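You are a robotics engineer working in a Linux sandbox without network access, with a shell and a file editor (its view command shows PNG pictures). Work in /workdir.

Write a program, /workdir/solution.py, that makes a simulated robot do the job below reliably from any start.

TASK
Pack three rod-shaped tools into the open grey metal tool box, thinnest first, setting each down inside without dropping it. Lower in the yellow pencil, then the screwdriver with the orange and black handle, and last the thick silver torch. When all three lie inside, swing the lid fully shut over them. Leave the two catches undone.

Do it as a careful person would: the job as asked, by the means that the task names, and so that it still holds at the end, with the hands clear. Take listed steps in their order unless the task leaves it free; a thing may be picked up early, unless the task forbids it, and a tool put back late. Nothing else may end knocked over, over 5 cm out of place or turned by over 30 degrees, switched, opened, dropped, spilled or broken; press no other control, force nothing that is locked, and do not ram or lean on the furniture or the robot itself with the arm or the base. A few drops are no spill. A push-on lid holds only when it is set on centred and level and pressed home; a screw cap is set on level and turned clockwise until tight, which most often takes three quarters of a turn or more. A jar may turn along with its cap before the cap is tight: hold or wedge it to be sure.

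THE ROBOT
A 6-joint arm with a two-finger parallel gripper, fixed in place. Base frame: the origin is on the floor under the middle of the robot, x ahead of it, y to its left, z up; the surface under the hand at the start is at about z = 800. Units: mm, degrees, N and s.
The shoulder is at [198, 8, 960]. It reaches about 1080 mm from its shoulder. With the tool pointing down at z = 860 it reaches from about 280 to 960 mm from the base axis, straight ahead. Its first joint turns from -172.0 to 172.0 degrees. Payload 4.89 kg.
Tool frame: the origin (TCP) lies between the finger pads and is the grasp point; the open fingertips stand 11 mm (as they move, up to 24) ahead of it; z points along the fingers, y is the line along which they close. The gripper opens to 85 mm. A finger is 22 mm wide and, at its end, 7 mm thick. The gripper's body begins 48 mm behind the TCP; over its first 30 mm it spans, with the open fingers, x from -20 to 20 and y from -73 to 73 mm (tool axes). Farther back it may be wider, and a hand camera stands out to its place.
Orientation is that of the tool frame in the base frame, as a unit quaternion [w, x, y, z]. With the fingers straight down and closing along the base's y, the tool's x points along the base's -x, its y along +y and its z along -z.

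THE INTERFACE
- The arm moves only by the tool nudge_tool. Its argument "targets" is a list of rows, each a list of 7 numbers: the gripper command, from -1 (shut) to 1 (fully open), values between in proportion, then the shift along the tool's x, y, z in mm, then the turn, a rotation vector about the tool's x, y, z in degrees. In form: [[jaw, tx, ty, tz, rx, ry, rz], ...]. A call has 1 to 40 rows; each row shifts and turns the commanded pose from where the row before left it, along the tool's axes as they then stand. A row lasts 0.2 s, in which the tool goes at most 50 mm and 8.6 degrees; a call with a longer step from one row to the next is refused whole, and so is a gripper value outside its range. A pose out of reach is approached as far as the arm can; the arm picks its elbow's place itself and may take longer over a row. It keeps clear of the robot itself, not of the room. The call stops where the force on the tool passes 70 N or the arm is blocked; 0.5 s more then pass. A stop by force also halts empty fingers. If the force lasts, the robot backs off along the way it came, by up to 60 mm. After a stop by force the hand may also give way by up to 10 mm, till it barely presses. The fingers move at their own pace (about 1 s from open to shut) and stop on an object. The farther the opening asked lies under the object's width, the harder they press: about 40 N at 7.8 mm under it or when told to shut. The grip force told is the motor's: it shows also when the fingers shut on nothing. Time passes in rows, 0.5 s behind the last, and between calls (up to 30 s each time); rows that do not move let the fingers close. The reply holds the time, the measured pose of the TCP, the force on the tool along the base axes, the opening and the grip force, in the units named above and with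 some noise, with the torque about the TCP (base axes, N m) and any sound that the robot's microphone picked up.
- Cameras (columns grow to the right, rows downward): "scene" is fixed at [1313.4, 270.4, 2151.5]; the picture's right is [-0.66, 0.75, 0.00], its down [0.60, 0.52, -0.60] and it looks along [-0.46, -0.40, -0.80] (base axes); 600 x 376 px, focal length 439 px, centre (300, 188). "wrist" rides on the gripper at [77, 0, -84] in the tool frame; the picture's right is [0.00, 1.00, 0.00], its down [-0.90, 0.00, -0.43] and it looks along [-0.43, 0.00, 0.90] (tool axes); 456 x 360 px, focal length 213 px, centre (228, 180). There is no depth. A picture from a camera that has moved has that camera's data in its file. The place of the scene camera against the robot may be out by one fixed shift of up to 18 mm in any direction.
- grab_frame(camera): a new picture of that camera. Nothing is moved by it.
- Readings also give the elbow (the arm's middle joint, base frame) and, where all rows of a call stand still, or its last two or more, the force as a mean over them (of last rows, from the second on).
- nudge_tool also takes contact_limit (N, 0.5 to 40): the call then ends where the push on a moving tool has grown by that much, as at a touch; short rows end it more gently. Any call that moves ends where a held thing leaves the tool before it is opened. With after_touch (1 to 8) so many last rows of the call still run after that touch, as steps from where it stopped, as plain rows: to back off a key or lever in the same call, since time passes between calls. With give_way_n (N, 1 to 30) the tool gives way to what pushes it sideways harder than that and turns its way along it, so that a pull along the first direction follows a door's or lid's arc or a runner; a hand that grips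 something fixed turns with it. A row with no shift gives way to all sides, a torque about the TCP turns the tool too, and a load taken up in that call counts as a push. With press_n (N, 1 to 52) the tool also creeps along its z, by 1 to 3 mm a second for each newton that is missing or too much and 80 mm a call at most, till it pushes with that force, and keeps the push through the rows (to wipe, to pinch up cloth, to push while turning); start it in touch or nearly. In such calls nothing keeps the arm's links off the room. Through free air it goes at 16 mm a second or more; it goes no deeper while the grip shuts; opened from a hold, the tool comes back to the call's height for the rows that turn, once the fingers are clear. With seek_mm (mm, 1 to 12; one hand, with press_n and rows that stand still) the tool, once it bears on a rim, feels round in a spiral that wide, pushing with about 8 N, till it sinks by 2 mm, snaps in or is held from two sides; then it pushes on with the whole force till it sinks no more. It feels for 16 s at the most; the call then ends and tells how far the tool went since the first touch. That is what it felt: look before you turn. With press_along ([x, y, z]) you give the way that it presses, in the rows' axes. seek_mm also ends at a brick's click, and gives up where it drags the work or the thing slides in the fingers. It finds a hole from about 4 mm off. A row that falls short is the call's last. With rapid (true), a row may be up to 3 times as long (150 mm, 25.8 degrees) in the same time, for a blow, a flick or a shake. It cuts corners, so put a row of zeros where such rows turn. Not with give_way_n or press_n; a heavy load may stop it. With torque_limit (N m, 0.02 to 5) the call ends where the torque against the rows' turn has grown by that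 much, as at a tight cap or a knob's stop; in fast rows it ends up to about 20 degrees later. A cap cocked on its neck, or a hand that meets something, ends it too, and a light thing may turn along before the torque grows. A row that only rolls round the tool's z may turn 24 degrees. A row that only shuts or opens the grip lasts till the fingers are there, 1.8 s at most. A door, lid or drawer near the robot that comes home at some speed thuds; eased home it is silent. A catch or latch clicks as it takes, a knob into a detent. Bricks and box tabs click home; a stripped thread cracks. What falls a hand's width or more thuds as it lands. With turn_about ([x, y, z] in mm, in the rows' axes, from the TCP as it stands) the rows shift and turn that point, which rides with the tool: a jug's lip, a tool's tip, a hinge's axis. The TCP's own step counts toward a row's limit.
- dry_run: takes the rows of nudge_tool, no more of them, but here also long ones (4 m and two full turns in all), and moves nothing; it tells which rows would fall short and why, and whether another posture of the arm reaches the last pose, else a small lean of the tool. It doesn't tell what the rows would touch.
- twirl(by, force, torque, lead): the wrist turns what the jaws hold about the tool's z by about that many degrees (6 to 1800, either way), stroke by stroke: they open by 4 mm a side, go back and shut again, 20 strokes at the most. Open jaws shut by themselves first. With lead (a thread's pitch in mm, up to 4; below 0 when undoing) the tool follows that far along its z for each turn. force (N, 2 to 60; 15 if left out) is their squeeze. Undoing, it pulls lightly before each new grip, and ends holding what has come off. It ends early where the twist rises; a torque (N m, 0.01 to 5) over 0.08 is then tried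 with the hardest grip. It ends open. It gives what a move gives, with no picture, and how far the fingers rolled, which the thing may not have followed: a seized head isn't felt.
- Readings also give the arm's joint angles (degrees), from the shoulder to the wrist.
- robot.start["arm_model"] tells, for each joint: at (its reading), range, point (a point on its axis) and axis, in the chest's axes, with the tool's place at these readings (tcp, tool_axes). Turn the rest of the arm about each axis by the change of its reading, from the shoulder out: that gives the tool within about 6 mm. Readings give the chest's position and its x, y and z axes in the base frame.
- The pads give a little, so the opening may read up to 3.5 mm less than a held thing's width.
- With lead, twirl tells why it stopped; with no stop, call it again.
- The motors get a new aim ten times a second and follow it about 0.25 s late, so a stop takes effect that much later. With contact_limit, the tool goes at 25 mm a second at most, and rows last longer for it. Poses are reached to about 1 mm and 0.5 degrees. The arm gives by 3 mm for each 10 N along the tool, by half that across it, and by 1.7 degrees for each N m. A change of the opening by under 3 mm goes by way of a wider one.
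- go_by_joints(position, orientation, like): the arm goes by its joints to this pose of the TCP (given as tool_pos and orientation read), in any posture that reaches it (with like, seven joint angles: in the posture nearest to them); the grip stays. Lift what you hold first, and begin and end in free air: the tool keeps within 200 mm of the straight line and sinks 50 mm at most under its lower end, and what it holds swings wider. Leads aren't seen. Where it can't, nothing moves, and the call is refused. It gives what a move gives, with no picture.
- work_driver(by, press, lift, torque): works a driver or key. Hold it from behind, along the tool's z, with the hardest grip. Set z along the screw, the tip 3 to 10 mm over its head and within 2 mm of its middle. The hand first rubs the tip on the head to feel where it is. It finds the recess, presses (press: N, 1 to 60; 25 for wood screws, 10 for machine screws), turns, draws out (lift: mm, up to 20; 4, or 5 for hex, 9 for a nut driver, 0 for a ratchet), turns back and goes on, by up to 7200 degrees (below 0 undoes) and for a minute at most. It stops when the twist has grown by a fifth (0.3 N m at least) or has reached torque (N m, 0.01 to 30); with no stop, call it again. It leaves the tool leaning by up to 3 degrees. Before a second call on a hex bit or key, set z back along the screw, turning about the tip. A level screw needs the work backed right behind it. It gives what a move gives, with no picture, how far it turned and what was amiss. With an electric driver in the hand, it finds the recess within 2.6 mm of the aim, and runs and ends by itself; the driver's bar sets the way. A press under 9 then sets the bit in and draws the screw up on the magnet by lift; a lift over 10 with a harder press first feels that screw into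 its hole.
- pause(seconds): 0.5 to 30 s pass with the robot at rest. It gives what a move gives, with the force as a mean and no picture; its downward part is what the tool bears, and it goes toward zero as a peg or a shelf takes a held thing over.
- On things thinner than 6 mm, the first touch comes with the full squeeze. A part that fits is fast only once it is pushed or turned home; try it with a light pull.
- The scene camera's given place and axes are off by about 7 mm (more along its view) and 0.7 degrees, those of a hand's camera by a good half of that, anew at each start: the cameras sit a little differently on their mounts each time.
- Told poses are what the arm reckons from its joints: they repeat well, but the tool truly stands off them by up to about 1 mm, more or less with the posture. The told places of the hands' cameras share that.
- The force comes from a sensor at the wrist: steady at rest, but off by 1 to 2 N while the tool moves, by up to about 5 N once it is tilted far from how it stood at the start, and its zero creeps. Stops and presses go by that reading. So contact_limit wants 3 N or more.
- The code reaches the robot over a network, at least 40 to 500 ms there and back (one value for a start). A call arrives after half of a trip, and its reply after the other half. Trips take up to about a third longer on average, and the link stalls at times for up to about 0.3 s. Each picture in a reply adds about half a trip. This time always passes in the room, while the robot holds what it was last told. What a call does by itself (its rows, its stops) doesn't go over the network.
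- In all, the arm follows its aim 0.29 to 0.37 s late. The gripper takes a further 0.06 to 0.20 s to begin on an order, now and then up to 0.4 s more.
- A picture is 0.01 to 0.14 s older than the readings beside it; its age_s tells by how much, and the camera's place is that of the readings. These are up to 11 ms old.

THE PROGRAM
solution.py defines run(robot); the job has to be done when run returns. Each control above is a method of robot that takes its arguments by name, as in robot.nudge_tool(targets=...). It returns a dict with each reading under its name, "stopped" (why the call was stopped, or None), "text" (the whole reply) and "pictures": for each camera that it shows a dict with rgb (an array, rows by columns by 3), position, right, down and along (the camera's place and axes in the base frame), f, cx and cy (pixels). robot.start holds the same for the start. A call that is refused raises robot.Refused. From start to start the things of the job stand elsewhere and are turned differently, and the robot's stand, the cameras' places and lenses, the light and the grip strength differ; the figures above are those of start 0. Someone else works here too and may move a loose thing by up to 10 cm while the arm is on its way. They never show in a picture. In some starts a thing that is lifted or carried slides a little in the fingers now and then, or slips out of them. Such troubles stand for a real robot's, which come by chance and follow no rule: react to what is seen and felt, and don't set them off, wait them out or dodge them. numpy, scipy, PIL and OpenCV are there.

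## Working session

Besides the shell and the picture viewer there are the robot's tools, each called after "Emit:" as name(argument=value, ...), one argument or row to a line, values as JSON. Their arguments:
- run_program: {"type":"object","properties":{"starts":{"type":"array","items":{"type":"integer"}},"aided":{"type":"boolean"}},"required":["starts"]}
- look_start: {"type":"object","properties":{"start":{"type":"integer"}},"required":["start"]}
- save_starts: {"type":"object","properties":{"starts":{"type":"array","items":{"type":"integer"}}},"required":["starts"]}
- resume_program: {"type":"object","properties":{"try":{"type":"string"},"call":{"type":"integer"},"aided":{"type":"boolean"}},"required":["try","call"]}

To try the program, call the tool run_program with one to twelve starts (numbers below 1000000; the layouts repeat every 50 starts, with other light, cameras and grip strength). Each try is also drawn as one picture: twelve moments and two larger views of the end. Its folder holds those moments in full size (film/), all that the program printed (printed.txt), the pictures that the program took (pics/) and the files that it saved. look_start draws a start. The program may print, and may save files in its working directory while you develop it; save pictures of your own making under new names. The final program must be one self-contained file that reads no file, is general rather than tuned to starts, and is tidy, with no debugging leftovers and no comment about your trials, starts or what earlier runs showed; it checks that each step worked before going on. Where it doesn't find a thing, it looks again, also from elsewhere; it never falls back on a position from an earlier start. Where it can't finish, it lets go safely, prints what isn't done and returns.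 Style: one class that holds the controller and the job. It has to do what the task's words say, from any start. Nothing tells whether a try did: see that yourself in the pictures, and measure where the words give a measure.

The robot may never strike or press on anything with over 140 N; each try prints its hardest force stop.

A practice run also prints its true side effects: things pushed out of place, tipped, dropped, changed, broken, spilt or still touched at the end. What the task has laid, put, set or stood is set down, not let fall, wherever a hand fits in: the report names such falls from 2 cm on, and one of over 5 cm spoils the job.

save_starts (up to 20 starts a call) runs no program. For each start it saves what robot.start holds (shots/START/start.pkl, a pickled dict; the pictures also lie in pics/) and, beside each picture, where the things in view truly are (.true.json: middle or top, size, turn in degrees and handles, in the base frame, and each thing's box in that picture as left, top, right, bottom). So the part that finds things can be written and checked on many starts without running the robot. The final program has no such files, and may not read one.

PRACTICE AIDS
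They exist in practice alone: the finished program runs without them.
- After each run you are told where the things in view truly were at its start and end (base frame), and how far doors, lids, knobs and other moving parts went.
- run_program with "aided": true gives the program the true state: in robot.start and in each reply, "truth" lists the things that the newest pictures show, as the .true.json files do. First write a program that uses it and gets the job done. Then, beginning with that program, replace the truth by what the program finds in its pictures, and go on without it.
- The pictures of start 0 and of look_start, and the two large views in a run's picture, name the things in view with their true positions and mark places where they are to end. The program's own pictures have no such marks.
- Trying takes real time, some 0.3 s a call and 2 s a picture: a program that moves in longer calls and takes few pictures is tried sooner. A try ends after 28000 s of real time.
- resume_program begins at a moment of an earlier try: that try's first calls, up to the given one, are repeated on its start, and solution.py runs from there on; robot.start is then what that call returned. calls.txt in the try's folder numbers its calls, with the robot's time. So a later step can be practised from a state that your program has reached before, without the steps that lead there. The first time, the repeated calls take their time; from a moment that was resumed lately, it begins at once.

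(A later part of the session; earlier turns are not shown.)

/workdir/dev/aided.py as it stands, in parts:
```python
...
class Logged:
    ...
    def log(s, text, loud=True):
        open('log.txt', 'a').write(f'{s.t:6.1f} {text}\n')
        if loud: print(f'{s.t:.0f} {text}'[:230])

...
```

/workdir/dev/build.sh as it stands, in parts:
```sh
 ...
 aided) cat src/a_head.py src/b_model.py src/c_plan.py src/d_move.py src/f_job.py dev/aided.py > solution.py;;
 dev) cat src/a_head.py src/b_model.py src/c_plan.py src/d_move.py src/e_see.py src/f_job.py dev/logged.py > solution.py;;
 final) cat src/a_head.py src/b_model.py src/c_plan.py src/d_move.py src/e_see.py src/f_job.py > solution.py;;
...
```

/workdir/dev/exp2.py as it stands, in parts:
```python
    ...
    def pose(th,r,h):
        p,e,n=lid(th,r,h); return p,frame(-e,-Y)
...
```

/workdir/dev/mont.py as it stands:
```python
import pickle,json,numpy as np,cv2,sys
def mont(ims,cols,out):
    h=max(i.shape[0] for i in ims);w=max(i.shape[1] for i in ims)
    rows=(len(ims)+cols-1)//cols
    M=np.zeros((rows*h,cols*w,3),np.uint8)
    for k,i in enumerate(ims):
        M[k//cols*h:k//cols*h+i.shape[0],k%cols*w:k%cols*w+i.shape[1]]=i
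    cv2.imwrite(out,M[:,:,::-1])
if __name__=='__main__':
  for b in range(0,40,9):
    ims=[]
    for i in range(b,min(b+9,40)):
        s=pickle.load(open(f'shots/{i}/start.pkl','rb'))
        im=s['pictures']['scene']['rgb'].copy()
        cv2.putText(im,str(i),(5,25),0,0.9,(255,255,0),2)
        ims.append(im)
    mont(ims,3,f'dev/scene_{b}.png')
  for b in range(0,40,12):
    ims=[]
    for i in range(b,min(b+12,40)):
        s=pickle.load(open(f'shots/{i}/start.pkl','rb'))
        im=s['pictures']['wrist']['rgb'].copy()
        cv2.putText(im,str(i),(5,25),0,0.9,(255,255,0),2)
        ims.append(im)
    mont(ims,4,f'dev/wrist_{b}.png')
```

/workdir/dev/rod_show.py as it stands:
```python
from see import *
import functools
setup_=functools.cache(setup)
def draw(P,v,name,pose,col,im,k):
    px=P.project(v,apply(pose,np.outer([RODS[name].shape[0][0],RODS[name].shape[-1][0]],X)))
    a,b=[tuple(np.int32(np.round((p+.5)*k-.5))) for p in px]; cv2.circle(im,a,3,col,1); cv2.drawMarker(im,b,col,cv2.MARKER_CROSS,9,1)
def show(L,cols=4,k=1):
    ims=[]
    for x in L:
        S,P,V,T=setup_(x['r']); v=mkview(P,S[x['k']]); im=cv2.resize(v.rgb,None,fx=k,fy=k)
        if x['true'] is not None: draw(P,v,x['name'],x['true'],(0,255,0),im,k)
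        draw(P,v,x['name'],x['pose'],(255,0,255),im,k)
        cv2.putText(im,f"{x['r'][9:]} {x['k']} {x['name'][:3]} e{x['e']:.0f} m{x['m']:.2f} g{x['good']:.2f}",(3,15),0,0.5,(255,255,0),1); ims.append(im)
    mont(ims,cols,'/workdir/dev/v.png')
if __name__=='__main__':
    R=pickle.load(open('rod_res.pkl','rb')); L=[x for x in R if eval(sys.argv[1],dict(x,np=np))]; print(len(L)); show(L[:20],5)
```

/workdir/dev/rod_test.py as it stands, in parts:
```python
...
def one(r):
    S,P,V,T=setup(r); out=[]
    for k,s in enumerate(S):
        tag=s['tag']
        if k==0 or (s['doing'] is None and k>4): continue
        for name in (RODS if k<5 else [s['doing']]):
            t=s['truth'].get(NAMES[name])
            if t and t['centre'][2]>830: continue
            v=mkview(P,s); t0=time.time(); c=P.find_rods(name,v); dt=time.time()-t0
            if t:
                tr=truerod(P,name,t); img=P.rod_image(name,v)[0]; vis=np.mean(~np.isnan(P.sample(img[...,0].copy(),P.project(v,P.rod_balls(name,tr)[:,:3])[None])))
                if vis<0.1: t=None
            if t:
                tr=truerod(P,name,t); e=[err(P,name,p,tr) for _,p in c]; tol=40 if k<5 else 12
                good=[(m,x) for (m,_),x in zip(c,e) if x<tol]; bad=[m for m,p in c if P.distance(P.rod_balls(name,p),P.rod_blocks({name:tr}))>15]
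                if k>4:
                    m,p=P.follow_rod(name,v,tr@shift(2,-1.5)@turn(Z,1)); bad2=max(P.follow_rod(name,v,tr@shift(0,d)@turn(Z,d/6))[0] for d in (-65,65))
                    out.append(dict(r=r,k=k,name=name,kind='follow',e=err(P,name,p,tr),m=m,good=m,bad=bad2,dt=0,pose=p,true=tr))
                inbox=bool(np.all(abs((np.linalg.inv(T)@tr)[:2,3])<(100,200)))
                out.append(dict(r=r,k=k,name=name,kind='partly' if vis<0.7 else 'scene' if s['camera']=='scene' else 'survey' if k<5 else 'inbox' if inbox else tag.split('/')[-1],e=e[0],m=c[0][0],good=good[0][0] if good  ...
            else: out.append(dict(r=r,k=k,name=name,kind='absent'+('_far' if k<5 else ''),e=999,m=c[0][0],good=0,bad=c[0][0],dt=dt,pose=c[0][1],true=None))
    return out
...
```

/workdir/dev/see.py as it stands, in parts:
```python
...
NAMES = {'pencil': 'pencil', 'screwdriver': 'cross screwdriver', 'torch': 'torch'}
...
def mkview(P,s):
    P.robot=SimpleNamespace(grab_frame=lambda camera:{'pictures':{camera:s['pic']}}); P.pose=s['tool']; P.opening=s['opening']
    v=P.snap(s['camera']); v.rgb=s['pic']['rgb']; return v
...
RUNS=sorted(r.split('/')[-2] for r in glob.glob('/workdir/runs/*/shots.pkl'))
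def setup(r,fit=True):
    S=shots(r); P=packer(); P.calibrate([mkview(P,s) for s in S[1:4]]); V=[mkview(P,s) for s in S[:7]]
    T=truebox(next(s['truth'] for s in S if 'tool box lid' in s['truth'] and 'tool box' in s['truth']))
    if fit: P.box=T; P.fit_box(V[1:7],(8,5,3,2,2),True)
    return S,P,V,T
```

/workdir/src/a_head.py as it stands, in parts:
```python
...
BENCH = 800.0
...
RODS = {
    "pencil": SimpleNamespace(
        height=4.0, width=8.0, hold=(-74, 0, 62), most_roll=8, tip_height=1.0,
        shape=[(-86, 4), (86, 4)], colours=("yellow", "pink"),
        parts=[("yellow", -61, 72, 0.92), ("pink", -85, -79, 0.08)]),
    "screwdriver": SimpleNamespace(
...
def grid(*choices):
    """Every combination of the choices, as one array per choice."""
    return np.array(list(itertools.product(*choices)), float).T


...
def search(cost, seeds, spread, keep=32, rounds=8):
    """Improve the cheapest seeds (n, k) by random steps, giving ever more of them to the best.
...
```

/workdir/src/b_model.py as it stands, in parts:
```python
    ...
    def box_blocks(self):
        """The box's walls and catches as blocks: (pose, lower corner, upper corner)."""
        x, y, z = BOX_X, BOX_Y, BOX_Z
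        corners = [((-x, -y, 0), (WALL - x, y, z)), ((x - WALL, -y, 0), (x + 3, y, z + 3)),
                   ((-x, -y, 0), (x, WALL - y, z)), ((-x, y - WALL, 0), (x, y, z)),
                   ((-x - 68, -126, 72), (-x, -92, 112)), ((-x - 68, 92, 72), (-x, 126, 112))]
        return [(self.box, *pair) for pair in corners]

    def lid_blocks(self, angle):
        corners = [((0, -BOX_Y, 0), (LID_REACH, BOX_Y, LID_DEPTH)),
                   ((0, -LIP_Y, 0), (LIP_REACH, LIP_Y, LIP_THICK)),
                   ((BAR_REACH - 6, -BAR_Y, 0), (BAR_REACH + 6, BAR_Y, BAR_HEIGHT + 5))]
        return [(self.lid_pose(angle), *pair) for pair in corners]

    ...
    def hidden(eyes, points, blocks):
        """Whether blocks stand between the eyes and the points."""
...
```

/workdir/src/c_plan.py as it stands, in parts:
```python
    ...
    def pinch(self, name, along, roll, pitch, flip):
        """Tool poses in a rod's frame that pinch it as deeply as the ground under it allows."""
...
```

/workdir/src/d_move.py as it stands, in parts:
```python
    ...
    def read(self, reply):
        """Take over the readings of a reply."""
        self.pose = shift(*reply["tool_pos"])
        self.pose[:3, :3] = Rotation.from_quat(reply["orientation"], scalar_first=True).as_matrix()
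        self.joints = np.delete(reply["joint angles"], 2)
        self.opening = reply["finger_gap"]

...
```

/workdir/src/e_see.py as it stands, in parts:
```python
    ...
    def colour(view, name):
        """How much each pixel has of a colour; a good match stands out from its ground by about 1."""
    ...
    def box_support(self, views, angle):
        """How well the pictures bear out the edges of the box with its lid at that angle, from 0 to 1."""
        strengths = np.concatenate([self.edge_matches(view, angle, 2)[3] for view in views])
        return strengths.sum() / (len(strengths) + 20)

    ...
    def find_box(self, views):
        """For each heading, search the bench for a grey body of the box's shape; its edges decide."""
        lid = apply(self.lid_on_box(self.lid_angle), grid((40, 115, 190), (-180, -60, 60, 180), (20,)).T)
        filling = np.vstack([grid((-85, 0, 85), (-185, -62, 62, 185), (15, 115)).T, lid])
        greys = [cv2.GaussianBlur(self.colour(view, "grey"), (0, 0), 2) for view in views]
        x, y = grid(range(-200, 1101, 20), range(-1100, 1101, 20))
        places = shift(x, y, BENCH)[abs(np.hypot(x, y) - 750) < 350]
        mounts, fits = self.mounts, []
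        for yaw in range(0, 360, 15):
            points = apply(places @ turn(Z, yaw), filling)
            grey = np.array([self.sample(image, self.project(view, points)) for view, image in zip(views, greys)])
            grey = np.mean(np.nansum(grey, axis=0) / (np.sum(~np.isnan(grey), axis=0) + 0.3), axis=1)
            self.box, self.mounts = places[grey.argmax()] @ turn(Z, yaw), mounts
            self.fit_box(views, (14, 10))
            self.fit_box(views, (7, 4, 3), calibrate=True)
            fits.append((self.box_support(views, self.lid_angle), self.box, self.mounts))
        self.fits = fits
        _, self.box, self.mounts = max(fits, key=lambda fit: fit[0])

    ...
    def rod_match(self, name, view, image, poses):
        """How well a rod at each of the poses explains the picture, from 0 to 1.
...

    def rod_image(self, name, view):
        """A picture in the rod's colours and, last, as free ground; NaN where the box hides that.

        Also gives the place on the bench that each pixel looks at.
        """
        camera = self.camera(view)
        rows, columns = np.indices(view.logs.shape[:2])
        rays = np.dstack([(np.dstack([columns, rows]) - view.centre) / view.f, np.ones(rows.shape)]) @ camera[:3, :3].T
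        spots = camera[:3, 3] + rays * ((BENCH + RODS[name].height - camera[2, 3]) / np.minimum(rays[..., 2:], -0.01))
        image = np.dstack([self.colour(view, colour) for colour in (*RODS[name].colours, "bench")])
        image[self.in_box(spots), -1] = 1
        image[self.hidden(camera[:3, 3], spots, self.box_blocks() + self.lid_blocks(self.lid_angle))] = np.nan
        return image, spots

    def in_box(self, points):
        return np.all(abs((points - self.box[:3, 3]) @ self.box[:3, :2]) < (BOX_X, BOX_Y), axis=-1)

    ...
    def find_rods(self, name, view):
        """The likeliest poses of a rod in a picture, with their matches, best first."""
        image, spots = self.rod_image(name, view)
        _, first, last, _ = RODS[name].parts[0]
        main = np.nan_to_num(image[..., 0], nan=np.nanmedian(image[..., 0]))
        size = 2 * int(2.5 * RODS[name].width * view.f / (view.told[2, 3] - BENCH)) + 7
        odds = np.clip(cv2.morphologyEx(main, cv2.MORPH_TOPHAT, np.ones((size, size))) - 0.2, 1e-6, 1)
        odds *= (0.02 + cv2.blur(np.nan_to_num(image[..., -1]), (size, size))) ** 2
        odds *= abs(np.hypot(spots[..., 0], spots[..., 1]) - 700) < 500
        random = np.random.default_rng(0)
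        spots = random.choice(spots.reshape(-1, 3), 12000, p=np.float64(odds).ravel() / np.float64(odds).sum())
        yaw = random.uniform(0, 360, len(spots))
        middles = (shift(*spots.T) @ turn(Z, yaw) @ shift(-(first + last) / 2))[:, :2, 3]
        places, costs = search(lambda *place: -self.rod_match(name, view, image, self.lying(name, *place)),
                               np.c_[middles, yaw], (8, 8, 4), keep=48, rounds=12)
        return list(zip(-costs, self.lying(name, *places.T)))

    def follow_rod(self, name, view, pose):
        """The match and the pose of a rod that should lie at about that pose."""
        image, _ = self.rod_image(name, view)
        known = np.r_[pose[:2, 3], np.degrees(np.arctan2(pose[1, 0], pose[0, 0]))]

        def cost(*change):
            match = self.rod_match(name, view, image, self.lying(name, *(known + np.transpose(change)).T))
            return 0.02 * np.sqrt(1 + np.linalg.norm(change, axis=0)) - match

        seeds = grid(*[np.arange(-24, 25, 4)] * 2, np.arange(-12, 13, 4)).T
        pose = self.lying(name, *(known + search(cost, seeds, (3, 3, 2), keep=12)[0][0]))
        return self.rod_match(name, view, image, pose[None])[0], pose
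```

```bash
cd /workdir; python3 - <<'E'
s=open('src/e_see.py').read()
s=s.replace("        self.fits = fits\n","")
old=s[s.index("    def rod_image("):s.index("    def in_box(")]
new='''    def rod_image(self, name, view, ground):
        """A picture in the rod's colours and, last, as free ground."""
        image = np.dstack([self.colour(view, colour) for colour in (*RODS[name].colours, "bench")])
        image[ground, -1] = 1
        return image

    def bench_image(self, name, view):
        """The rod image for a lying rod, NaN where the box would hide it, and the spot that each pixel looks at."""
        camera = self.camera(view)
        rows, columns = np.indices(view.logs.shape[:2])
        rays = np.dstack([(np.dstack([columns, rows]) - view.centre) / view.f, np.ones(rows.shape)]) @ camera[:3, :3].T
        spots = camera[:3, 3] + rays * ((BENCH + RODS[name].height - camera[2, 3]) / np.minimum(rays[..., 2:], -0.01))
        image = self.rod_image(name, view, self.in_box(spots))
        image[self.hidden(camera[:3, 3], spots, self.box_blocks() + self.lid_blocks(self.lid_angle))] = np.nan
        return image, spots

'''
s=s.replace(old,new)
s=s.replace("image, spots = self.rod_image(name, view)","image, spots = self.bench_image(name, view)").replace("image, _ = self.rod_image(name, view)","image, _ = self.bench_image(name, view)")
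s+='''
    def follow_grip(self, name, view, grip):
        """The grip as the picture shows it: the rod may have slid and tipped between the fingers."""
        image = self.rod_image(name, view, ground=...)
        along, roll, pitch, flip = grip

        def cost(slide, tip):
            poses = self.pose @ np.linalg.inv(self.pinch(name, along + slide, roll, pitch + tip, flip))
            return 0.025 * np.sqrt(np.hypot(slide, 1.5 * tip)) - self.rod_match(name, view, image, poses)

        slide, tip = search(cost, grid(range(-60, 61, 3), range(-36, 37, 3)).T, (2, 2), keep=8)[0][0]
        return np.array([along + slide, roll, pitch + tip, flip])
'''
open('src/e_see.py','w').write(s)
s=open('dev/rod_test.py').read(); s=s.replace("P.rod_image(name,v)","P.bench_image(name,v)"); open('dev/rod_test.py','w').write(s)
E
cd dev; cat > grip_test.py <<'E'
from see import *
import re
from rod_show import draw
ims=[]
for r in RUNS[:7]:
    S,P,V,T=setup(r); log=open(f'/workdir/runs/{r}/log.txt').read().split('\n'); grips=[]
    for l in log:
        m=re.search(r'pick (\w+) \[([^\]]*)\]',l)
        if m: g=np.array(m[2].split(),float)
        if 'inhand' in l: grips.append(g)
    H=[s for s in S if s['tag'].startswith('lay_in') and NAMES[s['doing']] in s['truth']]
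    for s,g in zip(H,grips):
        n=s['doing']; v=mkview(P,s); out=[]
        for d in ((0,0,0,0),(15,0,0,0),(-20,0,0,0),(0,0,12,0),(8,0,-12,0)):
            out.append((P.follow_grip(n,v,g+d)-g)[[0,2]].round().astype(int).tolist())
        tr=(np.array(s['truth'][NAMES[n]]['centre'])-(P.pose@np.linalg.inv(P.pinch(n,*g)))[:3,3])@(P.pose@np.linalg.inv(P.pinch(n,*g)))[:3,:3]
        print(r,n[:3],g,'true',tr.round(),out,P.rod_match(n,v,P.rod_image(n,v,...),(P.pose@np.linalg.inv(P.pinch(n,*g)))[None]).round(2),f'box {P.box_support([v],105):.2f}')
        im=v.rgb.copy(); im[np.isnan(v.logs[...,0]),0]=80; draw(P,v,n,P.pose@np.linalg.inv(P.pinch(n,*g)),(0,255,0),im,1); ims.append(im)
mont(ims,5,'v.png')
E
OMP_NUM_THREADS=1 python3 grip_test.py
```

```text
009_start6 pen [ 53.   1. -13.   1.] true [0. 1. 0.] [[0, 0], [15, 0], [-20, 0], [-1, 12], [8, -12]] [0.45] box 0.62
009_start6 scr [-48.  -1.  -1.   0.] true [1. 1. 0.] [[0, 0], [4, -1], [4, -1], [0, 12], [5, -8]] [0.39] box 0.51
009_start6 tor [-11.  -0.   0.   0.] true [0. 1. 3.] [[-10, 9], [15, 0], [-20, 0], [0, 12], [4, -10]] [0.21] box 0.40
010_start14 pen [-0. -0.  9.  0.] true [-0. -1. -0.] [[0, 0], [-20, 20], [-20, 19], [0, 12], [8, -12]] [0.46] box 0.66
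010_start14 scr [-82. -31. -41.   1.] true [ -3. -14. -12.] [[24, 11], [15, 0], [-20, 0], [19, 17], [8, -12]] [0.16] box 0.58
010_start14 tor [-22.   0.  -0.   0.] true [-0.  1.  3.] [[-5, 0], [14, 1], [-15, 0], [4, 8], [2, -12]] [0.23] box 0.38
010_start20 pen [-19.  -1.  22.   1.] true [-1.  0. -1.] [[0, 0], [-1, 0], [-2, -2], [0, 12], [0, -11]] [0.39] box 0.36
010_start20 scr [-48. -31. -23.   0.] true [-0. -2. -2.] [[0, 0], [-7, 1], [-10, -4], [-3, 12], [-10, -5]] [0.36] box 0.36
010_start20 scr [-48. -31. -23.   0.] true [ 0. -1. -2.] [[0, 0], [15, 0], [-12, -4], [-3, 12], [-12, -5]] [0.35] box 0.31
010_start20 tor [-66.  -1.   4.   1.] true [-1.  1.  3.] [[0, 0], [15, 0], [-20, 0], [0, 12], [8, -12]] [0.2] box 0.30
010_start3 pen [-15.   0.  20.   1.] true [ 0. -0. -0.] [[0, 0], [0, 2], [-3, 0], [0, 12], [-2, -11]] [0.42] box 0.48
010_start3 scr [-56.  -6.  19.   0.] true [0. 1. 0.] [[0, 0], [1, -9], [-2, -6], [0, 12], [8, -12]] [0.3] box 0.54
010_start3 tor [-8. 22. 21.  0.] true [-1.  0.  4.] [[1, 0], [10, 2], [-20, 0], [0, 12], [5, -6]] [0.23] box 0.48
010_start38 pen [ 44.  -0. -22.   0.] true [1. 1. 1.] [[0, 0], [15, 0], [-20, 0], [0, 12], [19, -44]] [0.27] box 0.52
010_start38 scr [-55. -31.  14.   1.] true [-0.  1. -0.] [[0, 0], [10, 1], [-35, -35], [0, 12], [8, -12]] [0.25] box 0.25
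010_start38 scr [-55. -31.  14.   1.] true [ 0.  1. -0.] [[0, 0], [10, 1], [-34, -34], [0, 12], [8, -12]] [0.25] box 0.24
010_start38 tor [-19. -23.  22.   0.] true [-0.  0.  3.] [[9, -7], [16, 0], [-20, 12], [0, 12], [8, -12]] [0.21] box 0.27
010_start9 pen [-7.  0.  5.  0.] true [ 1. -0.  0.] [[0, 0], [9, 0], [-20, 0], [-2, 12], [5, -12]] [0.47] box 0.55
010_start9 scr [-48.  -1.  12.   1.] true [-0. -1.  1.] [[0, 0], [2, -4], [3, -9], [0, 12], [6, -13]] [0.33] box 0.44
010_start9 tor [-10.   0.  -0.   0.] true [-0.  0.  3.] [[0, 0], [18, -1], [-18, 1], [1, 12], [8, -12]] [0.18] box 0.46
```

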